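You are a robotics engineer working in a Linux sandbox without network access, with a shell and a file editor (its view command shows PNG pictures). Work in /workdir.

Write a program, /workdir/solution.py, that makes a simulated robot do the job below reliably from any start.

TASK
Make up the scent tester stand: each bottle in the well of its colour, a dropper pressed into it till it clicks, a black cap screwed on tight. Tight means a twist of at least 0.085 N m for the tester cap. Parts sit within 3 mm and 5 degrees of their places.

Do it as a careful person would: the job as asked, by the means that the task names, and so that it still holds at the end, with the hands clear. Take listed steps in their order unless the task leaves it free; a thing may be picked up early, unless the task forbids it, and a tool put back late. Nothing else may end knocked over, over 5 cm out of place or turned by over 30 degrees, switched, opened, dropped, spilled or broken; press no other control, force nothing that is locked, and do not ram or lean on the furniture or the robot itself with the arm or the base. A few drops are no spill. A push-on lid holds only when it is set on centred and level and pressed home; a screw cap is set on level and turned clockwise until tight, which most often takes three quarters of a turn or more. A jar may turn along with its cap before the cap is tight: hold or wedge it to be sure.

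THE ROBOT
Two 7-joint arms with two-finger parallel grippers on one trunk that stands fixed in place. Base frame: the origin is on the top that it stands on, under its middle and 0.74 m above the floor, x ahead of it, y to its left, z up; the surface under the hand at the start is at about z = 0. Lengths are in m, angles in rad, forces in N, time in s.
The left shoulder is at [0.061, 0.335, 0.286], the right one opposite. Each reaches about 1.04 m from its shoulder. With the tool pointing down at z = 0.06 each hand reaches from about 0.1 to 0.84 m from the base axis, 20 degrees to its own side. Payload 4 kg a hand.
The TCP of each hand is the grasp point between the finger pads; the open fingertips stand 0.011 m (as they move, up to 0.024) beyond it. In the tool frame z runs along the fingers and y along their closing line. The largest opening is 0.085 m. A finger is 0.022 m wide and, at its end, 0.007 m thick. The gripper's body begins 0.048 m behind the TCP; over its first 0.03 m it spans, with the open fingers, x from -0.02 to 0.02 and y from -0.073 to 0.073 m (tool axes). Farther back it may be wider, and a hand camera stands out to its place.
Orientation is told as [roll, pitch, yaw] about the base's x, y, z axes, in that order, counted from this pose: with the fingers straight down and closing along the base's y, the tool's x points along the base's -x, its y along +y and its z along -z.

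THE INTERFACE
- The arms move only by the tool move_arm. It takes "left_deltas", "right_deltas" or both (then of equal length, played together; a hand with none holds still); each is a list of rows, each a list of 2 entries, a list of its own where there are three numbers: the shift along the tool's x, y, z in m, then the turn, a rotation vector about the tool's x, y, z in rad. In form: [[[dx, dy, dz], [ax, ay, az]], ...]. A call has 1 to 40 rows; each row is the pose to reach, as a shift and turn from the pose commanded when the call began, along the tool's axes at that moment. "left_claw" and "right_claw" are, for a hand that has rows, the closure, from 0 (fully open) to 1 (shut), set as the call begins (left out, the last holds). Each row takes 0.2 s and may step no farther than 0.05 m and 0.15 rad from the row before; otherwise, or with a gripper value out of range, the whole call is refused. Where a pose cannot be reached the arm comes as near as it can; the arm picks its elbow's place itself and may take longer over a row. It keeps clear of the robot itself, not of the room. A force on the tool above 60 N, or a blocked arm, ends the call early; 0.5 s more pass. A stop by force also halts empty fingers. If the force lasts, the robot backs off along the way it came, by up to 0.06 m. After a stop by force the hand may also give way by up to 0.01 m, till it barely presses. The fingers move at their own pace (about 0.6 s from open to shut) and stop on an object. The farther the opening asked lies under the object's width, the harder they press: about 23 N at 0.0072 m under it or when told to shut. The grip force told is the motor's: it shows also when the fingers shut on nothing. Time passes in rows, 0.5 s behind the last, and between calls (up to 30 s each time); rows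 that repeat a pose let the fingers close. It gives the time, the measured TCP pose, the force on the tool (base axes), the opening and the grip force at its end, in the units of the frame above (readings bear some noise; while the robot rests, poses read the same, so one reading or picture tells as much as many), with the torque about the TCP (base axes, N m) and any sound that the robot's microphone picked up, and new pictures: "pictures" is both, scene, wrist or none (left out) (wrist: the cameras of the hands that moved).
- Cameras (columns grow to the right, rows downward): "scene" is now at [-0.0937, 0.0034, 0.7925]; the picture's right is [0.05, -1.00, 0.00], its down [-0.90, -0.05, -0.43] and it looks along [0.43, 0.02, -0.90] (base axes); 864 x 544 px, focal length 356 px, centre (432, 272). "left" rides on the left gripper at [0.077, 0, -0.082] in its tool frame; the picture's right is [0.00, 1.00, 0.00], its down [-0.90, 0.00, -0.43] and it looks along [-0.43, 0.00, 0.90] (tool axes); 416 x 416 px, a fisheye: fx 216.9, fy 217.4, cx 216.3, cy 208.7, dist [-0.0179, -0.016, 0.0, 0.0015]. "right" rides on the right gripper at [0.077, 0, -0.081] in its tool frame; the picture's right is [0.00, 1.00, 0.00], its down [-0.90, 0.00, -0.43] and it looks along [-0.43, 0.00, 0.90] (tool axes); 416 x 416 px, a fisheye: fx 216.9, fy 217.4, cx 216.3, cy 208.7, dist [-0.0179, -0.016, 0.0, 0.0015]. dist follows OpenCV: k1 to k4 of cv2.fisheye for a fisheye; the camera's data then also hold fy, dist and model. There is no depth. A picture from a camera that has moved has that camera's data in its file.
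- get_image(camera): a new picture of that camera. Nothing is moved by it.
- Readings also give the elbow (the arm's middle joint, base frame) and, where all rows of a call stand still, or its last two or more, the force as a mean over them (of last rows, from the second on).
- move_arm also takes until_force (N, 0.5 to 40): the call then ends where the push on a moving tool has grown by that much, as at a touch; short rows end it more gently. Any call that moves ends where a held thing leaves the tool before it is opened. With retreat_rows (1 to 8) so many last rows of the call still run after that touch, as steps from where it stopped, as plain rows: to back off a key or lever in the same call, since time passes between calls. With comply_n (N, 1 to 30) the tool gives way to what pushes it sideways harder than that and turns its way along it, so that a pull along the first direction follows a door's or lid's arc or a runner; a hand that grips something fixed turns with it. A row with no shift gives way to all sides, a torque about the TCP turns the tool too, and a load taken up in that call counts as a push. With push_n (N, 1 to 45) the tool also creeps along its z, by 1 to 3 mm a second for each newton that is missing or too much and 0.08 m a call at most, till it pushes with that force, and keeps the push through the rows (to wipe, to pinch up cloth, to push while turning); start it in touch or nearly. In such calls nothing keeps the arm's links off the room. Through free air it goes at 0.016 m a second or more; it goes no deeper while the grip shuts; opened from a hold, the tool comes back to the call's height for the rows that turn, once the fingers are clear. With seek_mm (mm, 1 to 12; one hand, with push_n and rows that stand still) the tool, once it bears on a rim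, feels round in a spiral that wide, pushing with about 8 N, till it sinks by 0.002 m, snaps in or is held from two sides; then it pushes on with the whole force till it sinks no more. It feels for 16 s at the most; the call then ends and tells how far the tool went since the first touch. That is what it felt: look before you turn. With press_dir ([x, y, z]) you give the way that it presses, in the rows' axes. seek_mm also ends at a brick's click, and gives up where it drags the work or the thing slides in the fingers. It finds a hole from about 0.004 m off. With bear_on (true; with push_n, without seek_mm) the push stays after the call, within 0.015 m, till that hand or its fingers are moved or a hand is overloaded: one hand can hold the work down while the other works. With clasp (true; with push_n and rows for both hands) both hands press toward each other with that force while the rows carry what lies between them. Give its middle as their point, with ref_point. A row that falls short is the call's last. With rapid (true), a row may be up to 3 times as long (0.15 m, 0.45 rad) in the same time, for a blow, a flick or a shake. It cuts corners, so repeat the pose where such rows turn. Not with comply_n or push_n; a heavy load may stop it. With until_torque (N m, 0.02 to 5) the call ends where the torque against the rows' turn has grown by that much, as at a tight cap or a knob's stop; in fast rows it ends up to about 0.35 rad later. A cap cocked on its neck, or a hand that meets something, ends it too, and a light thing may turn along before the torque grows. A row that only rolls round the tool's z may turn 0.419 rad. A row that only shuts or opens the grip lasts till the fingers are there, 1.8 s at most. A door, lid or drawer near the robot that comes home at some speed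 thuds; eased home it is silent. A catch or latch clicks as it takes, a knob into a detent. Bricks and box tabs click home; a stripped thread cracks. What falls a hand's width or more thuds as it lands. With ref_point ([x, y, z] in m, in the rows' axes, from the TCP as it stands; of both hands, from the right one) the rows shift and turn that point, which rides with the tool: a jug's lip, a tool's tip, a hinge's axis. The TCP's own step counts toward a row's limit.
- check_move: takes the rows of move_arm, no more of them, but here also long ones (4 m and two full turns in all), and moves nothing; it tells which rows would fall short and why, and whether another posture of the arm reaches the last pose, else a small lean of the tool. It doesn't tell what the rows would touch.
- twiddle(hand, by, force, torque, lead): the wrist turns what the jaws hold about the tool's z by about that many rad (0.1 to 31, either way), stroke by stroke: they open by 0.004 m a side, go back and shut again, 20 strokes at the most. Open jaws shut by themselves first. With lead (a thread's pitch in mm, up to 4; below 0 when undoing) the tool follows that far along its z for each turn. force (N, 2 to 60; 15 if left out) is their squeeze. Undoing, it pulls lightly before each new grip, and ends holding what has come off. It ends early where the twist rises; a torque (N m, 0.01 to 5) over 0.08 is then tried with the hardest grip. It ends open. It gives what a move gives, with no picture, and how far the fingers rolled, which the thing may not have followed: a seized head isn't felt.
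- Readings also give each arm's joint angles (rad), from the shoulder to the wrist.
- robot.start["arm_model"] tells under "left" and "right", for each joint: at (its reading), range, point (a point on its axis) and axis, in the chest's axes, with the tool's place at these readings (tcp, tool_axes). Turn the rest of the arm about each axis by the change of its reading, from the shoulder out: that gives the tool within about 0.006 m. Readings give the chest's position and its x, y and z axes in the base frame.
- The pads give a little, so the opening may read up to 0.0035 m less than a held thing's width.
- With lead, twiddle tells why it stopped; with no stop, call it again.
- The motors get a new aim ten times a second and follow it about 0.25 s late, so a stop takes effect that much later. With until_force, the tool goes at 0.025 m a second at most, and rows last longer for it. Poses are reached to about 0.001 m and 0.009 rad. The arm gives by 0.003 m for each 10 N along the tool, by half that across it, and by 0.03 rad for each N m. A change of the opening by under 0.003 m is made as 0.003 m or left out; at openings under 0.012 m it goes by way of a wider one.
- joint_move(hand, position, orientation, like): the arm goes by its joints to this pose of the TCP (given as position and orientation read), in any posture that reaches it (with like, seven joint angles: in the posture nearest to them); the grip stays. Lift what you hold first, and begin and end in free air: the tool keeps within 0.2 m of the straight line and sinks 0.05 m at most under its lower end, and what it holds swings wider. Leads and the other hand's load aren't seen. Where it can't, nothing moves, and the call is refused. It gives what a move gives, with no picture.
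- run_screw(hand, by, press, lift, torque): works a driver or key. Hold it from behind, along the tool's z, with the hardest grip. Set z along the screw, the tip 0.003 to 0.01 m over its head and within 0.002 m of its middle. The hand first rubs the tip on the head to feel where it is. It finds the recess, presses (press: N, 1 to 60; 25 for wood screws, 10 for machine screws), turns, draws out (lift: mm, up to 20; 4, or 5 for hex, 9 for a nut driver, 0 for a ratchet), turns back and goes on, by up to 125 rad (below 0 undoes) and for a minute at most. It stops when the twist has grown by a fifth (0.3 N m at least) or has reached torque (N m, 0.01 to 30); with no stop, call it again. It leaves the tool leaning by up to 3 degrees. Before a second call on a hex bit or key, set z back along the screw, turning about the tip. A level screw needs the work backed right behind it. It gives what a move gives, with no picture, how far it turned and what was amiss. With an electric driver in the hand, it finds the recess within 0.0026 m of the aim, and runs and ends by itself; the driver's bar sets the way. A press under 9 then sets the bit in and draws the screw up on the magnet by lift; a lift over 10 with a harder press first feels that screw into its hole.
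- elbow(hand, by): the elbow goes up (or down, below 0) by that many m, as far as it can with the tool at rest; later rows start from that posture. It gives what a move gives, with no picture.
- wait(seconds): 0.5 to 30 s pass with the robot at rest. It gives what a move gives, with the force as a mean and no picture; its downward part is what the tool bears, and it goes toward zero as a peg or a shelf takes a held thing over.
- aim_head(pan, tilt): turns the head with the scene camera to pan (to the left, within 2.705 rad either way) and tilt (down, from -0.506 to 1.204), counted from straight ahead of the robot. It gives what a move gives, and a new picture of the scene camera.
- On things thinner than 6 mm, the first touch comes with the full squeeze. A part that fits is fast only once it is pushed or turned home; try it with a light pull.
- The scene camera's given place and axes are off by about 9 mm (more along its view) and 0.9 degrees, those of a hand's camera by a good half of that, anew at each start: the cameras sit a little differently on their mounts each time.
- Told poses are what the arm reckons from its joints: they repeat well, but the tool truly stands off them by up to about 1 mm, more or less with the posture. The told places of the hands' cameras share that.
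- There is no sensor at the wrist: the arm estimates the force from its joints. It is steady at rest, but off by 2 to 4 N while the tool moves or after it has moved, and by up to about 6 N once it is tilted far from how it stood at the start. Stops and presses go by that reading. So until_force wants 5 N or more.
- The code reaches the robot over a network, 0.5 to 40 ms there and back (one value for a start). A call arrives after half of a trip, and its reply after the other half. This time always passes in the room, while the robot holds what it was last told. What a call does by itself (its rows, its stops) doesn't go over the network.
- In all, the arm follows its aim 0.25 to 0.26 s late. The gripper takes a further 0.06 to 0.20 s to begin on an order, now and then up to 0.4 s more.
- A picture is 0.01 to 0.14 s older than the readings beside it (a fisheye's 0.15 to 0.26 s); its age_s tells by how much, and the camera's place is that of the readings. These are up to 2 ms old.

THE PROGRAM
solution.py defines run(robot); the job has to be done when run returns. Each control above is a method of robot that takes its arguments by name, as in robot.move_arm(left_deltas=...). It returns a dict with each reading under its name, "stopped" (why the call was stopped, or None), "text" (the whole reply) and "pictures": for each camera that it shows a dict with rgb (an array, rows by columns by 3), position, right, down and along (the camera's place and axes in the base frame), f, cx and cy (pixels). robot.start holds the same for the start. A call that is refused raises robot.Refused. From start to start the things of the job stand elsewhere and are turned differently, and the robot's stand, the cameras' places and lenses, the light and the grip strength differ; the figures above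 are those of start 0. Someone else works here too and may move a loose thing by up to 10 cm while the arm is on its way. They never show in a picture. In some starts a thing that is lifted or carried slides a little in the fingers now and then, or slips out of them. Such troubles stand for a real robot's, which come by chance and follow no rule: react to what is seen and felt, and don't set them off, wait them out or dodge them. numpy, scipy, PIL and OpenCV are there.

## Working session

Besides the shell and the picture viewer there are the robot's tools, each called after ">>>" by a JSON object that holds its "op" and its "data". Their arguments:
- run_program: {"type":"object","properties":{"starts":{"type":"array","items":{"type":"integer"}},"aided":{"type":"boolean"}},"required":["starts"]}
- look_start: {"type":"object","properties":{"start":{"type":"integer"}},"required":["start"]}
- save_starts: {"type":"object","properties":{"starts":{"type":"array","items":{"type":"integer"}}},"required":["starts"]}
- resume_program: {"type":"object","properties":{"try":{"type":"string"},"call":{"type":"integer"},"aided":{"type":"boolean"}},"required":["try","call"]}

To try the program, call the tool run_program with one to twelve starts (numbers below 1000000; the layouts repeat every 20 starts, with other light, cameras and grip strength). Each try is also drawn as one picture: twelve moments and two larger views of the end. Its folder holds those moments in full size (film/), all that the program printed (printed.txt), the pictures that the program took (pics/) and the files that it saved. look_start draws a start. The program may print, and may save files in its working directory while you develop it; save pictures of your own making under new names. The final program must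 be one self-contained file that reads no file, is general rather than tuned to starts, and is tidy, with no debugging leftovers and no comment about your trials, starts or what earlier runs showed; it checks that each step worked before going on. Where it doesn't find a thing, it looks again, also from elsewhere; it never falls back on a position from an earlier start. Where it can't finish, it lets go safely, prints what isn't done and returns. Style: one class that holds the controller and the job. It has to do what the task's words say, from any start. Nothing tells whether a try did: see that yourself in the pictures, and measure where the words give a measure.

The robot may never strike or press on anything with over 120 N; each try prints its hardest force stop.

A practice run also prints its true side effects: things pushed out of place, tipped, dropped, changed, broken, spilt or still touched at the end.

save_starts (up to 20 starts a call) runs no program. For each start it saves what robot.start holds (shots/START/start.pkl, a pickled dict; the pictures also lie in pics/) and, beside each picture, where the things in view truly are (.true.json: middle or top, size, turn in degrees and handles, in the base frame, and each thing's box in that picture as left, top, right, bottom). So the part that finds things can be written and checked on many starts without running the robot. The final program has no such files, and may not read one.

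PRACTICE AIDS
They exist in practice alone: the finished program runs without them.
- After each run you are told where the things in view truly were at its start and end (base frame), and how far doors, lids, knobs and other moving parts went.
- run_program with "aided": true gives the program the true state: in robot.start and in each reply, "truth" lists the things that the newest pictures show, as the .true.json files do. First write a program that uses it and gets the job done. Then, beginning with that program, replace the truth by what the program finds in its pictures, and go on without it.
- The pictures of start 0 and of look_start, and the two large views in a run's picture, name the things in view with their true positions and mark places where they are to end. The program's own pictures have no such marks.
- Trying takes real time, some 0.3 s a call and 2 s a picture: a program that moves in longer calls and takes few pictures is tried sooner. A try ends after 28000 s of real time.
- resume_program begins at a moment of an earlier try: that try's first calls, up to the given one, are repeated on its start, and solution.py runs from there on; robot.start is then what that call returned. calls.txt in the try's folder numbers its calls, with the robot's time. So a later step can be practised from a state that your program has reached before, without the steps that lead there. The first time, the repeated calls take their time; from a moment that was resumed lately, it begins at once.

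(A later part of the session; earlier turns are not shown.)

```bash
cd /workdir; awk '$1>243 && $1<266' runs/011_start15/trace.txt | grep -v "LOOK\|set_opening<close" | cut -c1-170 | sed 's/glide<reach<//; s/swing<travel<attempt/travel/'; echo; grep "screw_cap\|seat_dropper\|lower" runs/011_start0/trace.txt | sed 's/ q \[.*, \(.*\)\]  {/ q7 \1 {/; s/stopped: stopped in row.*//' | cut -c1-220 | tail -n +6 | head -32
```

```text
  243.6    press<lower<seat_bottle r dt 18.1 [0.1532, 0.2211, 0.0709] w 0.0301 F [-5.8, 6.5, 6.9] q [1.21, 0.88, -0.1, 1.32, -0.22, 1.03, 2.03]  {'push_n': 10, 'seek_mm':
  244.9    set_opening<let_go<let_go r dt 1.3 [0.1531, 0.2212, 0.0708] w 0.04 F [-0.7, 1.4, 0.9] q [1.21, 0.88, -0.1, 1.32, -0.21, 1.03, 2.02]   
  246.3    glide<rise<insert r dt 1.4 [0.1575, 0.2177, 0.1758] w 0.04 F [0.1, 0.0, -0.3] q [1.22, 0.75, -0.08, 1.21, -0.2, 1.27, 1.97]   
  247.3 PLAN bottle [0.261, 0.376, 0.015] left well 1 cost 1.51 lean 25 open 0.052 pass True off [-0.0276, 0.0, 0.0272]
  250.3    travel l dt 3.0 [0.2662, 0.412, 0.1797] w 0.0403 F [-0.2, -0.6, 2.6] q [-0.74, 0.24, 0.02, 2.17, -0.3, 1.1, -0.46] dq 0.02  
  252.2 PLAN bottle [0.261, 0.376, 0.015] left well 1 cost 1.45 lean 25 open 0.052 pass True off [-0.0276, 0.0, 0.0272]
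  253.8    close_in l dt 1.6 [0.2666, 0.4123, 0.0612] w 0.0525 F [-0.2, -2.1, 1.3] q [-0.76, 0.56, -0.01, 2.3, -0.41, 0.69, -0.28]   
  254.8 PLAN bottle [0.261, 0.376, 0.015] left well 1 cost 1.48 lean 25 open 0.052 pass True off [-0.0276, 0.0, 0.0272]
  255.7    close_in l dt 0.9 [0.2666, 0.4122, 0.0611] w 0.0525 F [-0.3, -2.0, 1.0] q [-0.76, 0.56, -0.01, 2.3, -0.41, 0.69, -0.28]   
  257.2    pick l dt 1.5 [0.2669, 0.4118, 0.0456] w 0.0525 F [0.8, -0.8, 3.1] q [-0.77, 0.61, -0.02, 2.31, -0.44, 0.63, -0.26]  {'until_force': 10} ["stopped 
  257.2 SETBACK RuntimeError("the left hand fell short: stopped in row 1 (left hand): the force on the tool changed by as much as was asked; the commanded pose now lies o
  258.5    glide<rise<clear_hands l dt 1.3 [0.2664, 0.4122, 0.1801] w 0.0525 F [1.0, -1.8, -0.5] q [-0.71, 0.24, 0.05, 2.17, -0.3, 1.11, -0.46]   
  258.5 PLAN bottle [0.261, 0.376, 0.015] left well 1 cost 1.50 lean 13 open 0.052 pass True off [-0.0277, 0.0, 0.0187]
  260.1    travel l dt 1.6 [0.2656, 0.4073, 0.1796] w 0.0525 F [0.0, -1.4, 0.2] q [-0.58, 0.09, 0.02, 2.27, -0.2, 0.94, -0.69] dq 0.02  
  261.1 PLAN bottle [0.26, 0.376, 0.015] left well 1 cost 1.31 lean 25 open 0.052 pass True off [-0.0276, 0.0, 0.0272]
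  263.5    travel l dt 2.4 [0.2906, 0.3957, 0.1803] w 0.0525 F [-1.3, -2.3, -1.8] q [-0.39, 0.35, -0.0, 2.0, -0.09, 1.23, -0.14] dq 0.01  
  264.5 PLAN bottle [0.26, 0.376, 0.015] left well 1 cost 1.27 lean 25 open 0.052 pass True off [-0.0276, 0.0, 0.0272]

  303.6    glide<lower<seat_dropper r dt 2.3 [0.2291, 0.2625, 0.1171] w 0.0125 F [-0.9, 1.9, 1.4] q7 -0.04 {'until_force': 7} ["stopped in row 2 (right hand): the force on the tool changed by as much as was asked; the co
  305.8    press<seat_dropper<insert r dt 2.2 [0.2295, 0.2647, 0.1145] w 0.0125 F [-1.2, -3.1, 17.8] q7 -0.04 {'push_n': 18} ['heard: snap']
  365.0    glide<lower<seat_dropper r dt 2.4 [0.2121, 0.2095, 0.1165] w 0.0128 F [-1.7, -1.2, 1.9] q7 -0.04 {'until_force': 7} ["stopped in row 2 (right hand): the force on the tool changed by as much as was asked; the c
  367.1    press<seat_dropper<insert r dt 2.1 [0.2121, 0.2104, 0.1148] w 0.0128 F [-2.4, -4.9, 17.6] q7 -0.05 {'push_n': 18} ['heard: snap']
  691.5    glide<lower<insert r dt 2.5 [0.2114, 0.209, 0.1185] w 0.0259 F [-1.3, -1.1, 0.2] q7 0.99 {'until_force': 7} ["stopped in row 2 (right hand): the force on the tool changed by as much as was asked; the commanded
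  692.6    press<screw_cap<insert r dt 1.1 [0.2114, 0.2092, 0.1185] w 0.0259 F [-1.8, -3.1, 6.6] q7 0.98 {'push_n': 5} 
  696.0    roll<screw_cap<insert r dt 3.4 [0.2117, 0.2092, 0.1175] w 0.0259 F [-1.1, -2.2, 6.0] q7 -0.65 {'push_n': 5} 
  699.7    roll<screw_cap<insert r dt 1.9 [0.2119, 0.2091, 0.1143] w 0.036 F [-0.7, -0.2, -0.5] q [0.82, 1.01, -1.03, 1.34, 0.87, 1.26, 0.42]   
  707.8    screw_cap<insert<mount r dt 8.1 [0.2113, 0.209, 0.1139] w 0.0387 F [-1.2, -0.9, -0.4] q7 -1.1 {'by': np.float64(1.9)} ['fingers rolled: 1.902', 'strokes: 2']
  709.9    roll<screw_cap<insert r dt 2.1 [0.2114, 0.2097, 0.1149] w 0.0387 F [-1.7, -1.0, -0.6] q [0.77, 1.11, -1.23, 1.33, 1.04, 1.38, 0.33]   
  717.7    screw_cap<insert<mount r dt 7.8 [0.2108, 0.2086, 0.1133] w 0.0387 F [-1.2, 0.0, 0.6] q7 -1.17 {'by': np.float64(1.9)} ['fingers rolled: 1.902', 'strokes: 2']
  720.0    roll<screw_cap<insert r dt 2.3 [0.2115, 0.2087, 0.1132] w 0.0387 F [-0.2, -1.7, 0.8] q [0.75, 1.18, -1.36, 1.34, 1.15, 1.46, 0.28]   
  727.8    screw_cap<insert<mount r dt 7.8 [0.2116, 0.2087, 0.112] w 0.0392 F [-1.3, -2.7, -0.7] q7 -1.22 {'by': np.float64(1.9)} ['fingers rolled: 1.902', 'strokes: 2']
  730.0    roll<screw_cap<insert r dt 2.2 [0.2116, 0.2084, 0.1123] w 0.0392 F [-0.3, -0.3, -1.0] q [0.76, 1.14, -1.27, 1.34, 1.08, 1.4, 0.31]   
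  744.8    screw_cap<insert<mount r dt 14.8 [0.2111, 0.2085, 0.1115] w 0.0384 F [-1.8, -1.0, 0.2] q7 -1.37 {'by': np.float64(1.9)} ['fingers rolled: 1.257', 'strokes: 3', 'stopped: the twist at the wrist rose to the torq
  747.1    roll<screw_cap<insert r dt 2.3 [0.2115, 0.2089, 0.1113] w 0.0384 F [-0.7, -1.2, -0.2] q [0.76, 1.15, -1.29, 1.34, 1.09, 1.41, 0.33]   
  758.8    screw_cap<insert<mount r dt 11.7 [0.2116, 0.2094, 0.1106] w 0.0397 F [-2.2, -0.4, 0.5] q7 0.18 {'by': np.float64(1.9)} ['fingers rolled: 0.035', 'strokes: 2', 'stopped: the twist at the wrist rose to the torqu
  813.8    glide<lower<insert r dt 2.4 [0.228, 0.2625, 0.1191] w 0.0253 F [-0.7, -0.5, -0.5] q7 1.0 {'until_force': 7} ["stopped in row 2 (right hand): the force on the tool changed by as much as was asked; the commanded
  815.0    press<screw_cap<insert r dt 1.2 [0.2278, 0.2625, 0.119] w 0.0253 F [-0.8, -1.1, 6.6] q7 1.0 {'push_n': 5} 
  818.3    roll<screw_cap<insert r dt 3.3 [0.2297, 0.2619, 0.1178] w 0.0253 F [-0.3, -0.9, 4.2] q7 -0.7 {'push_n': 5} 
  821.5    roll<screw_cap<insert r dt 1.8 [0.229, 0.2615, 0.1147] w 0.0355 F [-1.1, -0.7, -1.0] q [0.9, 1.11, -1.04, 1.07, 0.9, 1.39, 0.53]   
  829.4    screw_cap<insert<mount r dt 7.9 [0.2291, 0.2623, 0.1139] w 0.0392 F [-0.5, -0.7, -0.8] q7 -1.06 {'by': np.float64(1.9)} ['fingers rolled: 1.902', 'strokes: 2']
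  831.8    roll<screw_cap<insert r dt 2.4 [0.2292, 0.2619, 0.1136] w 0.0392 F [-1.4, -0.3, -0.3] q [0.91, 1.12, -1.04, 1.06, 0.9, 1.39, 0.53]   
  839.7    screw_cap<insert<mount r dt 7.9 [0.2285, 0.2621, 0.1131] w 0.0387 F [0.1, -2.1, -1.6] q7 -1.07 {'by': np.float64(1.9)} ['fingers rolled: 1.902', 'strokes: 2']
  841.9    roll<screw_cap<insert r dt 2.2 [0.2293, 0.2618, 0.1135] w 0.0387 F [-2.1, -0.8, -0.5] q [0.9, 1.13, -1.07, 1.06, 0.93, 1.4, 0.52]   
  849.7    screw_cap<insert<mount r dt 7.8 [0.2291, 0.2621, 0.1118] w 0.0387 F [-1.9, -0.2, -1.2] q7 -1.07 {'by': np.float64(1.9)} ['fingers rolled: 1.902', 'strokes: 2']
  852.0    roll<screw_cap<insert r dt 2.3 [0.2295, 0.2618, 0.1121] w 0.0387 F [-0.6, 0.7, -0.6] q [0.9, 1.12, -1.05, 1.07, 0.92, 1.39, 0.52]   
  866.7    screw_cap<insert<mount r dt 14.7 [0.2291, 0.262, 0.1112] w 0.0392 F [-0.8, -1.0, -0.1] q7 -1.15 {'by': np.float64(1.9)} ['fingers rolled: 1.361', 'strokes: 3', 'stopped: the twist at the wrist rose to the torq
  869.0    roll<screw_cap<insert r dt 2.3 [0.2294, 0.2616, 0.1113] w 0.0392 F [-0.9, -0.9, 2.0] q [0.89, 1.13, -1.07, 1.07, 0.93, 1.39, 0.56]   
  880.6    screw_cap<insert<mount r dt 11.6 [0.2288, 0.2615, 0.111] w 0.0387 F [-0.2, 0.2, -0.3] q7 0.45 {'by': np.float64(1.9)} ['fingers rolled: 0.035', 'strokes: 2', 'stopped: the twist at the wrist rose to the torque
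```

```bash
cd /workdir && ls . src dev runs && wc -l src/*.py && cat src/a_head.py src/b_optics.py
```

```text
.:
dev
pics
runs
shots
solution.py
src
start0

dev:
__pycache__
aid.py
base.py
base2.py
build.sh
cal.pkl
cal.py
cam.py
e1.py
e2.py
e3.py
e4.py
e5.py
e6.py
e7.py
fake.py
kin.py
lay.py
lg.py
log.py
mont.py
sol.py
sol_aid.py
t_room.py

runs:
002_start1
003_start0
004_start0
005_start0
005_start17
005_start8
006_start0
007_start0
008_start0
009_start0
010_start0
011_start0
011_start1
011_start15
011_start19

src:
a_head.py
b_optics.py
c_motion.py
d_vision.py
e_plan.py
f_job.py
  185 src/a_head.py
   30 src/b_optics.py
  267 src/c_motion.py
  117 src/d_vision.py
  195 src/e_plan.py
  236 src/f_job.py
 1030 total
"""Makes up the scent tester stand: bottles into their wells, then droppers, then caps.

Upright bottles are carried by one hand. A part that lies on its side is taken across its
foot by one hand and passed to the other, which holds it along its axis and sets it in from
above. Poses are 4 x 4 matrices; a part's own z points from its foot to its head.
"""
from itertools import product
from types import SimpleNamespace as Data

import cv2
import numpy as np
from numpy.linalg import inv, norm
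from scipy.optimize import least_squares, linear_sum_assignment
from scipy.spatial.transform import Rotation

X, Y, Z = np.eye(3)
HANDS = ('left', 'right')
OTHER = {'left': 'right', 'right': 'left'}
SIDE = {'left': 1, 'right': -1}
DOWN = np.diag([-1., 1., -1., 1.])
ACROSS = np.array([[0, 0, 1, 0], [0, -1, 0, 0], [1, 0, 0, 0], [0, 0, 0, 1.]])
ALONG = np.array([[0, 1, 0, 0], [1, 0, 0, 0], [0, 0, -1, 0], [0, 0, 0, 1.]])
STILL = [[0, 0, 0], [0, 0, 0]]
WIDEST = 0.085
TRAVEL_HEIGHT = 0.18
TRAVEL_FLOOR = 0.11
SWIVELS = np.array([0, -0.3, 0.3, -0.6, 0.6, -0.9, 0.9])
JOINT_LIMITS = np.array([2.9, 2.1, 2.6, 2.49, 2.6, 1.97, 2.85])
CAP_TORQUE = 0.13

TABLE = (0.85, 1.22)
CARD = Data(width=0.42, height=0.3, lean=0.6, setback=0.23)
STAND = Data(half=(0.148, 0.04, 0.015), wells=0.056 * np.arange(-2, 3), well_y=0.005, tag_y=-0.026)
BOARD_HALF = (0.115, 0.02, 0.007)

# solids: (round, from, to, half width) along the axis.  lying: height and droop of the axis.
# edge, bite: where the giver's pad ends along the axis and how far it reaches past the axis.
# reach: the part's middle along the taker's tool.  seat: its middle when set in.  top: its top.
PARTS = {
    'bottle': Data(half=(0.015, 0.015, 0.037), lying=(0.015, 0), edge=-0.016, bite=0.011,
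                   foot_width=0.030, head_width=0.030, openings=(0.052, 0.04), reach=0.023,
                   seat=0.049, top=0.086,
                   solids=((False, -0.037, 0.018, 0.015), (True, 0.018, 0.022, 0.011),
                           (True, 0.022, 0.037, 0.009))),
    'dropper': Data(half=(0.0085, 0.0085, 0.012), lying=(0.0075, 0.218), edge=-0.006, bite=0.006,
                    foot_width=0.0112, head_width=0.0128, openings=(0.028, 0.021), reach=0.024,
                    seat=0.091, top=0.103,
                    solids=((True, -0.012, -0.004, 0.00575), (True, -0.004, -0.0023, 0.0085),
                            (True, -0.0023, 0.0075, 0.00665), (True, 0.0075, 0.012, 0.00225))),
    'cap': Data(half=(0.013, 0.013, 0.0175), lying=(0.013, 0), edge=-0.003, bite=0.0095,
                foot_width=0.0256, head_width=0.0256, openings=(0.043, 0.035), reach=0.0245,
                seat=0.095, top=0.113,
                solids=((True, -0.0175, 0.0175, 0.013),)),
}
KINDS = tuple(PARTS)


def shift(offset):
    pose = np.eye(4)
    pose[:3, 3] = offset
    return pose


def turn(vector):
    pose = np.eye(4)
    pose[:3, :3] = Rotation.from_rotvec(vector).as_matrix()
    return pose


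def flat(x, y, yaw, z=0.0):
    return shift([x, y, z]) @ turn(yaw * Z)


def moved(pose, points):
    return np.asarray(points) @ pose[:3, :3].T + pose[:3, 3]


def unit(vectors):
    return vectors / (norm(vectors, axis=-1, keepdims=True) + 1e-12)


def heading(vector):
    return np.arctan2(vector[1], vector[0])


def wrapped(angle):
    return (angle + np.pi) % (2 * np.pi) - np.pi


def between(start, end):
    """The shift and the rotation vector that lead from one pose to another, in its axes."""
    step = inv(start) @ end
    return step[:3, 3], Rotation.from_matrix(step[:3, :3]).as_rotvec()


def zyz(matrices):
    return np.stack([np.arctan2(matrices[..., 1, 2], matrices[..., 0, 2]),
                     np.arccos(np.clip(matrices[..., 2, 2], -1, 1)),
                     np.arctan2(matrices[..., 2, 1], -matrices[..., 2, 0])], -1)


def lying_pose(kind, x, y, yaw):
    """A part on its side with its head toward yaw; its own x points down."""
    height, droop = PARTS[kind].lying
    return flat(x, y, yaw, height) @ turn((np.pi / 2 + droop) * Y)


def upright_pose(kind, x, y, yaw):
    return flat(x, y, yaw, PARTS[kind].half[2])


def is_upright(pose):
    return abs(pose[2, 2]) > 0.7


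def approach(goal, height):
    """The poses by which a goal is approached: at travelling height, just above it, and itself."""
    return [shift(max(TRAVEL_HEIGHT - goal[2, 3], height) * Z) @ goal, shift(height * Z) @ goal, goal]


def block(pose, half, radius=0.0):
    """An obstacle: a box, grown by a radius, as one row of numbers."""
    return np.r_[pose[:3, :3].ravel(), pose[:3, 3], half, radius]


def ball_blocks(balls):
    return [block(shift(ball[:3]), (0, 0, 0), ball[3]) for ball in balls]


def gaps(balls, blocks):
    """The distance from each ball (x, y, z, radius) to the nearest obstacle."""
    blocks = np.asarray(blocks)
    axes = blocks[:, :9].reshape(-1, 3, 3)
    local = balls[..., :3] @ np.hstack(axes) - np.einsum('mi,mij->mj', blocks[:, 9:12], axes).ravel()
    beyond = np.abs(local.reshape(*balls.shape[:-1], -1, 3)) - blocks[:, 12:15]
    distance = norm(np.maximum(beyond, 0), axis=-1) + np.minimum(beyond.max(-1), 0)
    return (distance - blocks[:, 15]).min(-1) - balls[..., 3]


def placed(poses, balls):
    """Balls given in a tool's frame, at each of the tool's poses."""
    poses = np.asarray(poses)
    centres = np.einsum('nij,mj->nmi', poses[:, :3, :3], balls[:, :3]) + poses[:, None, :3, 3]
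    return np.dstack([centres, np.tile(balls[:, 3], (len(poses), 1))])


def tip_reach(opening):
    """How far the fingertips stand beyond the TCP."""
    return np.sqrt(0.05715 ** 2 - (0.0372 - (WIDEST - opening) / 2) ** 2) - 0.0324


def finger_balls(opening):
    tip, half = tip_reach(opening), opening / 2
    balls = [(x, half + 0.0035, tip - back, 0.0036)
             for x, back in product((-0.008, 0, 0.008), (0.003, 0.011))]
    balls += [(x, half + 0.006, tip - back, 0.0065) for x, back in product((-0.005, 0.005), (0.02, 0.03))]
    return np.array(balls + [(x, -y, z, r) for x, y, z, r in balls])


def body_balls(opening):
    """The finger links, the gripper's body and what is mounted on it."""
    tip, half = tip_reach(opening), opening / 2
    balls = [(x, half + out, tip - back, 0.011)
             for x, (out, back) in product((-0.009, 0.009), ((0.008, 0.042), (0.021, 0.051)))]
    balls += [(0, half / 2 + 0.038, tip - 0.072, 0.016), (0, 0.054, tip - 0.092, 0.016),
              (0, 0.018, -0.08, 0.03), (0.056, 0.024, -0.165, 0.03)]
    balls += [(x, -y, z, r) for x, y, z, r in balls]
    balls += [(0, 0, -back, 0.044) for back in (0.115, 0.15, 0.19, 0.23, 0.27)]
    return np.array(balls + [(0.08, 0, -0.092, 0.026), (0.05, 0, -0.11, 0.025), (-0.04, 0, -0.125, 0.02)])


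def hand_balls(opening, held=None):
    balls = np.vstack([finger_balls(opening), body_balls(opening)])
    if held is None:
        return balls
    wide, _, long = PARTS[held.kind].half
    ends = moved(held.offset, [(wide - long) * Z, (long - wide) * Z])
    return np.vstack([balls, np.c_[ends, [1.2 * wide] * 2]])


def lowest_tip(pose, opening):
    corners = [(x, side * (width / 2 + 0.007), tip_reach(width))
               for x, side, width in product((-0.011, 0.011), (-1, 1), opening)]
    return moved(pose, corners)[:, 2].min()


def project(view, points):
    """The pixels at which points of the base frame show."""
    local = (np.asarray(points) - view.pose[:3, 3]) @ view.pose[:3, :3]
    if view.dist is None:
        return local[..., :2] / np.maximum(local[..., 2:], 1e-3) * view.focal + view.centre
    radius = norm(local[..., :2], axis=-1, keepdims=True) + 1e-12
    angle = np.minimum(np.arctan2(radius, local[..., 2:]), 1.5)
    return local[..., :2] / radius * angle * np.polyval(view.dist, angle ** 2) * view.focal + view.centre


def sample(image, pixels):
    """The image's values at any array of pixels; zero outside of it."""
    flatter = np.asarray(pixels, np.float32).reshape(-1, 2)
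    padded = np.vstack([flatter, np.zeros((-len(flatter) % 1024, 2), np.float32)]).reshape(-1, 1024, 2)
    values = cv2.remap(image, padded, None, cv2.INTER_LINEAR).reshape(-1, *image.shape[2:])
    return values[:len(flatter)].reshape(pixels.shape[:-1] + image.shape[2:])


def plane_grid(xs, ys, z):
    return np.stack(np.broadcast_arrays(xs[:, None], ys[None, :], z), -1)


def blur(image, sigma):
    return cv2.GaussianBlur(image, (0, 0), sigma)


def spread(image, rows, columns):
    return cv2.dilate(image, np.ones((rows, columns), np.uint8))
```

```bash
cd /workdir && cat src/c_motion.py src/d_vision.py
```

```text
class TesterStand:
    """The controller and the job."""

    def __init__(self, robot):
        self.robot = robot
        self.state = robot.start
        self.random = np.random.default_rng(0)
        self.arms = {hand: self.arm_model(hand) for hand in HANDS}
        self.held = dict.fromkeys(HANDS)
        self.mounts = {camera: np.zeros(6) for camera in HANDS + ('scene',)}
        self.corner = self.card = self.stand = self.board = self.tags = None
        self.things = []
        self.last_place = np.array([0.3, 0.0])
        self.failed = []
        self.sounds = ''
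        self.trying = None
        self.finished = False
        self.level = [0] * len(STAND.wells)

    # Kinematics

    def arm_model(self, hand):
        model, chest = self.state['arm_model'][hand], np.array(self.state['chest position'])
        points = np.array(model['point']) + chest
        twists = np.zeros((7, 4, 4))
        for twist, axis, point in zip(twists, unit(np.array(model['axis'])), points):
            twist[:3, :3] = np.cross(np.eye(3), axis)
            twist[:3, 3] = -np.cross(axis, point)
        tool = shift(np.array(model['tcp']) + chest)
        tool[:3, :3] = np.array(model['tool_axes']).T
        side = SIDE[hand]
        return Data(at=np.array(model['at']), points=points, twists=twists, tool=tool,
                    shoulder=np.r_[points[0, :2], points[1, 2]],
                    signs=np.array([-side, 1, side, 1, side, 1, side]),
                    upper=norm(points[3] - points[1]), fore=norm(points[5] - points[3]),
                    last=norm(tool[:3, 3] - points[5]))

    def forward(self, hand, postures):
        """The tool's poses and the joints' places for a list of postures."""
        arm = self.arms[hand]
        angles = (np.asarray(postures) - arm.at)[:, :, None, None]
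        steps = np.eye(4) + np.sin(angles) * arm.twists + (1 - np.cos(angles)) * (arm.twists @ arm.twists)
        chain, joints = np.eye(4), []
        for index, point in enumerate(arm.points):
            chain = chain @ steps[:, index]
            joints.append(chain[:, :3, :3] @ point + chain[:, :3, 3])
        return chain @ arm.tool, np.stack(joints, 1)

    def inverse(self, hand, poses):
        """A posture for each pose and elbow swivel; NaN where the arm cannot take it."""
        arm = self.arms[hand]
        poses = np.repeat(np.asarray(poses), len(SWIVELS), axis=0)
        swivel = np.tile(SWIVELS, len(poses) // len(SWIVELS))[:, None]
        wrist = poses[:, :3, 3] - arm.last * poses[:, :3, 2] - arm.shoulder
        for _ in range(3):
            span, along = norm(wrist, axis=1, keepdims=True), unit(wrist)
            up = unit(Z - along * along[:, 2:])
            out = np.cos(swivel) * up + np.sin(swivel) * np.cross(along, up)
            cosine = np.clip((arm.upper ** 2 + span ** 2 - arm.fore ** 2) / (2 * arm.upper * span), -1, 0.999)
            upper = cosine * along + np.sqrt(1 - cosine ** 2) * out
            fore = unit(wrist - arm.upper * upper)
            hinge = unit(np.cross(upper, fore))
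            first = zyz(np.stack([np.cross(hinge, upper), hinge, upper], -1))
            back = np.abs(first[:, 2]) > np.pi / 2
            first[back] = first[back] * (1, -1, 1) + (np.pi, 0, np.pi)
            elbow = np.arccos(np.clip((upper * fore).sum(1), -1, 1))
            forearm = np.stack([np.cross(hinge, fore), hinge, fore], 1)
            last = zyz(forearm @ poses[:, :3, :3] * (-1, -1, 1))
            postures = wrapped(np.c_[first, elbow, last] * arm.signs)
            miss = poses[:, :3, 3] - self.forward(hand, postures)[0][:, :3, 3]
            wrist = wrist + miss
        postures[(norm(miss, axis=1) > 0.003) | (np.abs(postures) > JOINT_LIMITS).any(1)
                 | (postures[:, 3] < 0.25)] = np.nan
        return postures.reshape(-1, len(SWIVELS), 7)

    def pose(self, hand):
        pose = shift(self.state[hand + '_position'])
        pose[:3, :3] = Rotation.from_euler('xyz', self.state[hand + '_orientation']).as_matrix()
        return pose @ DOWN

    def posture(self, hand):
        return np.array(self.state[hand + '_joint angles'])

    def width(self, hand):
        return self.state[hand + '_grip_width']

    # Clearance

    def link_balls(self, hand, postures):
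        joints = self.forward(hand, postures)[1]
        shoulder, elbow, wrist = joints[:, 1], joints[:, 3], joints[:, 5]
        centres = [shoulder + (elbow - shoulder) * part for part in (0.4, 0.55, 0.7, 0.85, 1)]
        centres += [elbow + (wrist - elbow) * part for part in (0.2, 0.4, 0.6, 0.8, 1)]
        radii = [0.055] * 3 + [0.07, 0.07, 0.06] + [0.05] * 3 + [0.055]
        return np.dstack([np.stack(centres, 1), np.tile(radii, (len(joints), 1))])

    def arm_balls(self, hand, postures):
        tool = placed(self.forward(hand, postures)[0], hand_balls(self.width(hand), self.held[hand]))
        return np.concatenate([self.link_balls(hand, postures), tool], 1)

    def arm_blocks(self, hand):
        return ball_blocks(self.arm_balls(hand, [self.posture(hand)])[0])

    def room(self):
        """The walls, the card, the trunk and the arms' columns."""
        back, left = self.corner
        blocks = [block(shift([back + 0.5, 0, 0]), (0.5, 2, 2)), block(shift([0, left + 0.5, 0]), (2, 0.5, 2)),
                  block(shift([-0.1, 0, 0]), (0.11, 0.02, 1), 0.02), block(np.eye(4), (0.07, 0.028, 0.095)),
                  block(np.eye(4), (0.02, 0.02, 0.01), 0.03)]
        for arm in self.arms.values():
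            blocks += [block(shift(arm.shoulder), (0, 0, 0), 0.068),
                       block(shift(arm.shoulder * (1, 1, 0)), (0, 0, arm.shoulder[2]), 0.049)]
        if self.card is None:
            return blocks + [block(self.card_pose(back - CARD.setback, left - TABLE[1] / 2, 0),
                                   (0.02, 1, CARD.height), 0.01)]
        return blocks + [block(self.card, (0, CARD.width / 2, CARD.height), 0.01)]

    @staticmethod
    def card_pose(x, y, yaw):
        return flat(x, y, yaw) @ turn(CARD.lean * Y)

    def seat(self, well, height):
        return self.stand @ shift([STAND.wells[well], STAND.well_y, height])

    def clutter(self, but_thing=None, but_well=None):
        """The room and all that stands on the table."""
        blocks = self.room() + [block(self.stand @ shift(STAND.half[2] * Z), STAND.half)]
        if self.board is not None:
            blocks.append(block(self.board @ shift(BOARD_HALF[2] * Z), BOARD_HALF))
        for well, level in enumerate(self.level):
            if level and well != but_well:
                blocks += [block(self.seat(well, 0), (0.015, 0.015, 0.067)),
                           block(self.seat(well, 0), (0.007, 0.007, PARTS[KINDS[level - 1]].top - 0.006), 0.006)]
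        return blocks + [block(thing.pose, PARTS[thing.kind].half) for thing in self.things if thing is not but_thing]

    def stations(self, hand, poses):
        """The best run of postures through the poses with its cost, or None."""
        runs = self.inverse(hand, poses).transpose(1, 0, 2)
        steps = np.abs(np.diff(runs, axis=1, prepend=runs[:, :1])).max((1, 2))
        usable = steps < 1.5
        if not usable.any():
            return None
        runs = runs[usable]
        clear = gaps(self.link_balls(hand, runs.reshape(-1, 7)), self.room()).reshape(len(runs), -1).min(1)
        slack = (JOINT_LIMITS - np.abs(runs)).min((1, 2))
        cost = (0.4 * np.abs(SWIVELS[usable]) + 0.08 * np.abs(runs[:, 0] - self.posture(hand)).max(1)
                + 8 * np.maximum(0.08 - clear, 0) + 1.5 * np.maximum(0.3 - slack, 0)
                + np.maximum(0.7 - runs[:, :, 3].min(1), 0) + np.where(clear > 0.005, 0, np.inf))
        best = cost.argmin()
        return Data(hand=hand, poses=poses, postures=runs[best], cost=cost[best]) if cost[best] < np.inf else None

    # Motion

    def command(self, control, **arguments):
        """Calls the robot, and notices a thing that has left the fingers."""
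        self.state = getattr(self.robot, control)(**arguments)
        self.sounds += str(self.state.get('heard', ''))
        for hand in HANDS:
            held = self.held[hand]
            if held is not None and self.width(hand) < 0.6 * held.width:
                self.held[hand] = None
                raise RuntimeError(f'the {held.kind} slipped out of the {hand} hand')
        return self.state

    def rows(self, hand, poses, pace=0.035, spin=0.14):
        start = last = self.pose(hand)
        rows = []
        for pose in poses:
            offset, rotation = between(last, pose)
            count = int(max(norm(offset) / pace, norm(rotation) / spin)) + 1
            for part in np.arange(1, count + 1) / count:
                step = between(start, last @ shift(offset * part) @ turn(rotation * part))
                rows.append([vector.tolist() for vector in step])
            last = pose
        return rows

    def glide(self, hand, *poses, **options):
        """Moves the tool along straight lines; tells whether it was stopped."""
        return self.command('move_arm', **{hand + '_deltas': self.rows(hand, poses)}, **options)['stopped']

    def reach(self, hand, *poses, **options):
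        """Moves the tool along straight lines that have to be free."""
        stopped = self.glide(hand, *poses, **options)
        offset, rotation = between(self.pose(hand), poses[-1])
        if norm(offset) > 0.004 or norm(rotation) > 0.04:
            raise RuntimeError(f'the {hand} hand fell short: {stopped}')

    def press(self, hand, force, rows=5, **options):
        return self.command('move_arm', **{hand + '_deltas': [STILL] * rows}, push_n=force, **options)

    def set_opening(self, hand, opening):
        if opening == 0 or abs(opening - self.width(hand)) > 0.002:
            self.command('move_arm', **{hand + '_deltas': [STILL], hand + '_claw': max(0, 1 - opening / WIDEST)})
        return self.width(hand)

    def let_go(self, hand, opening):
        self.held[hand] = None
        self.set_opening(hand, opening)

    def rise(self, hand):
        """Draws the hand straight up to where it can travel."""
        pose = self.pose(hand)
        if pose[2, 3] < TRAVEL_HEIGHT - 0.025:
            self.glide(hand, shift((TRAVEL_HEIGHT - pose[2, 3]) * Z) @ pose)

    def route(self, hand, goal):
        """Postures that lead to the goal clear of everything, or None."""
        start = self.posture(hand)
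        blocks = self.room() + self.arm_blocks(OTHER[hand]) + [block(np.eye(4), (2, 2, TRAVEL_FLOOR))]
        needed = np.minimum(gaps(self.arm_balls(hand, [start, goal]), blocks).min() - 0.002, 0.005)

        def free(first, last):
            count = int(np.abs(last - first).max() / 0.1) + 2
            return all(gaps(self.arm_balls(hand, part), blocks).min() > needed
                       for part in np.array_split(np.linspace(first, last, count), count // 8 + 1))

        if free(start, goal):
            return [goal]
        noise = self.random.normal(size=(300, 7)) * (0.3, 0.25, 0.2, 0.3, 0.2, 0.3, 0) - (0, 0.2, 0, 0, 0, 0, 0)
        vias = np.clip(start + (goal - start) * self.random.random((300, 7)) + noise, -JOINT_LIMITS, JOINT_LIMITS)
        vias = vias[np.argsort(norm(vias - start, axis=1) + norm(vias - goal, axis=1))]
        return next(([via, goal] for via in vias if free(via, via) and free(start, via) and free(via, goal)), None)

    def swing(self, hand, route, pose=None):
        """Follows a route by the joints, in legs short enough to be taken directly."""
        legs = []
        for first, last in zip([self.posture(hand)] + route, route):
            legs += list(np.linspace(first, last, int(np.abs(last - first).max() / 2) + 2)[1:])
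        poses = list(self.forward(hand, legs)[0])
        if pose is not None:
            poses[-1] = pose
        for posture, target in zip(legs, poses):
            orientation = Rotation.from_matrix((target @ DOWN)[:3, :3]).as_euler('xyz')
            reply = self.command('joint_move', hand=hand, position=target[:3, 3].tolist(),
                                 orientation=orientation.tolist(), like=posture.tolist())
            if reply['stopped']:
                raise RuntimeError(f'the {hand} arm was stopped on its way: {reply["stopped"]}')

    def park(self, hand):
        """Raises the arm out of the way of the other arm and of the head's camera."""
        posture = np.r_[np.array([0.3 * SIDE[hand], -0.25, 0, 1.35, 0, 1.5]) * self.arms[hand].signs[:6],
                        np.clip(self.posture(hand)[6], -2.6, 2.6)]
        if np.abs(posture - self.posture(hand)).max() > 0.15:
            self.rise(hand)
            route = self.route(hand, posture)
            if route is None:
                raise RuntimeError(f'the {hand} arm has no way to its parking place')
            self.swing(hand, route)

    def travel(self, run, meeting=False):
        """Takes an arm to the first pose of a run; the other arm makes room for the whole run."""
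        hand, other = run.hand, OTHER[run.hand]
        self.rise(hand)
        crowded = not meeting and gaps(self.arm_balls(hand, run.postures), self.arm_blocks(other)).min() < 0.06
        route = None if crowded else self.route(hand, run.postures[0])
        if route is None and not meeting:
            self.park(other)
            route = self.route(hand, run.postures[0])
        if route is None:
            raise RuntimeError(f'the {hand} arm finds no free way')
        self.swing(hand, route, run.poses[0])

    def can_reach(self, hand, *poses):
        reply = self.robot.check_move(**{hand + '_deltas': self.rows(hand, poses)})
        return 'fall short' not in reply['text']

    # Seeing

    def look(self, camera):
        """A new picture, taken at rest."""
        self.command('wait', seconds=0.5)
        return self.view(camera, self.robot.get_image(camera=camera)['pictures'][camera])

    def view(self, camera, picture):
        told = shift(picture['position'])
        told[:3, :3] = Rotation.from_matrix(np.array([picture[axis] for axis in ('right', 'down', 'along')]).T).as_matrix()
        mount = self.mounts[camera]
        view = Data(camera=camera, told=told, pose=told @ shift(mount[:3]) @ turn(mount[3:]),
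                    focal=np.array([picture['f'], picture.get('fy', picture['f'])]),
                    centre=np.array([picture['cx'], picture['cy']]),
                    dist=np.r_[picture['dist'][::-1], 1] if picture.get('model') == 'fisheye' else None,
                    colour=np.log(np.asarray(picture['rgb'], np.float32) + 8))
        view.grey = view.colour.mean(2)
        view.clear = self.unhidden(view)
        return view

    def unhidden(self, view):
        """Marks the pixels that show something other than the robot."""
        clear = np.ones(view.grey.shape, np.float32)
        for hand in HANDS:
            shoulder = self.arms[hand].shoulder
            balls = [np.r_[shoulder[:2], height, 0.05] for height in np.arange(0.02, shoulder[2], 0.03)]
            if hand != view.camera:
                balls += [np.r_[shoulder, 0.07]] + list(self.arm_balls(hand, [self.posture(hand)])[0])
            ring = np.array([[np.cos(angle), np.sin(angle)] for angle in np.arange(12) * np.pi / 6])
            for ball in balls:
                sight = unit(ball[:3] - view.pose[:3, 3])
                if sight @ view.pose[:3, 2] > 0.2:
                    across = unit(np.cross(sight, view.pose[:3, 1]))
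                    rim = ball[:3] + (ball[3] + 0.008) * ring @ [across, np.cross(sight, across)]
                    cv2.fillConvexPoly(clear, np.int32(project(view, rim).clip(-2000, 2000)), 0)
        return clear

    def find_table(self, view):
        """Finds the table's far left corner, behind which the walls stand."""
        step = 0.005
        xs, ys = np.arange(-0.3, 1, step), np.arange(-0.85, 1, step)
        pixels = project(view, plane_grid(xs, ys, 0))
        grey = sample(blur(view.grey, 1), pixels)
        clear = cv2.erode(sample(view.clear, pixels), np.ones((5, 5))) > 0.99

        def far_edge(axis, places, part):
            edge = np.minimum(np.abs(np.gradient(grey, axis=axis)) / 0.04, 1) * clear
            edge, seen = np.moveaxis(edge, axis, 0)[:, part], np.moveaxis(clear, axis, 0)[:, part]
            profile = spread(edge, 3, 1).sum(1) / (seen.sum(1) + 20)
            size = round(TABLE[axis] / step)
            return places[size + (profile[size:] * spread(profile, 13, 1)[:-size, 0]).argmax()]

        left = far_edge(1, ys, np.abs(xs - 0.3) < 0.35)
        self.corner = (far_edge(0, xs, np.abs(np.abs(ys - left + TABLE[1] / 2) - 0.44) < 0.14), left)

    def find_card(self, view):
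        """Finds the instruction card by its edges and the lines that are printed on it."""
        half, height = CARD.width / 2, CARD.height
        across = np.array([(0, y, z) for y in np.linspace(-half, half, 30) for z in (0, 0.008, 0.138, 0.267)])
        upward = np.array([(0, y, z) for y in (-half, -0.067, 0.067, half) for z in np.linspace(0.01, 0.26, 30)])
        slopes = [np.minimum(np.abs(np.gradient(blur(view.grey, 0.7), axis=axis)) / 0.03, 1) for axis in (0, 1)]
        level, plumb = (blur(np.maximum(slopes[axis] - slopes[1 - axis], 0) * view.clear, 1.5) for axis in (0, 1))
        back, left = self.corner
        offsets = plane_grid(back - CARD.setback + np.arange(-0.06, 0.06, 0.005),
                             left - TABLE[1] / 2 + np.arange(-0.25, 0.25, 0.005), 0).reshape(-1, 1, 3)
        best = 0
        for yaw in np.arange(-0.16, 0.17, 0.02):
            pose = self.card_pose(0, 0, yaw)
            score = (sample(level, project(view, moved(pose, across) + offsets)).mean(1)
                     + sample(plumb, project(view, moved(pose, upward) + offsets)).mean(1))
            if score.max() > best:
                best, self.card = score.max(), shift(offsets[score.argmax(), 0]) @ pose

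    def look_at(self, target, height, hands=HANDS, roll=None):
        """A picture of a place on the table from a hand's camera, or None if none gets there."""
        run = self.viewpoint(target, height, hands, roll)
        if run is None:
            return None
        self.attempt(run)
        self.set_opening(run.hand, WIDEST)
        return self.look(run.hand)

    def get_bearings(self):
        """Finds the walls, the card and the stand, tunes the hands' cameras and maps the table."""
        view = self.view('scene', self.command('aim_head', pan=0.0, tilt=1.12)['pictures']['scene'])
        self.find_table(view)
        self.find_card(view)
        middle = self.corner[1] - TABLE[1] / 2
        spots = [(0.42, 0.34), (0.17, 0.36), (0.4, 0), (0.17, 0), (0.17, -0.36), (0.42, -0.34)]
        views = [self.look_at((x, middle + y), 0.25) for x, y in spots]
        views = [view for view in views if view is not None]
        self.find_stand(views)
        for hand in HANDS:
            way = -np.sign(self.posture(hand)[6])
            close = [self.look_at(self.stand[:2, 3], height, [hand], way * roll)
                     for roll, height in ((-2.2, 0.23), (-0.8, 0.16), (0.8, 0.23), (2.2, 0.16))]
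            self.calibrate(hand, [view for view in close if view is not None])
        self.read_tags()
        for view in views:
            self.map_table(view)

    def survey(self, kind):
        """Searches the table from near by until a thing of the kind turns up."""
        middle = self.corner[1] - TABLE[1] / 2
        spots = np.array(list(product((0.1, 0.29, 0.48), middle + np.arange(-2, 3) * 0.22)))
        spots += self.random.uniform(-0.04, 0.04, 2)
        for spot in spots[np.argsort(norm(spots - self.last_place, axis=1))]:
            view = self.look_at(spot, 0.18)
            if view is not None:
                self.map_table(view)
            if any(thing.kind == kind and self.open_wells(thing) for thing in self.things):
                return

    def forget(self, thing):
        self.last_place = thing.pose[:2, 3]
        self.things = [other for other in self.things if other is not thing]
```

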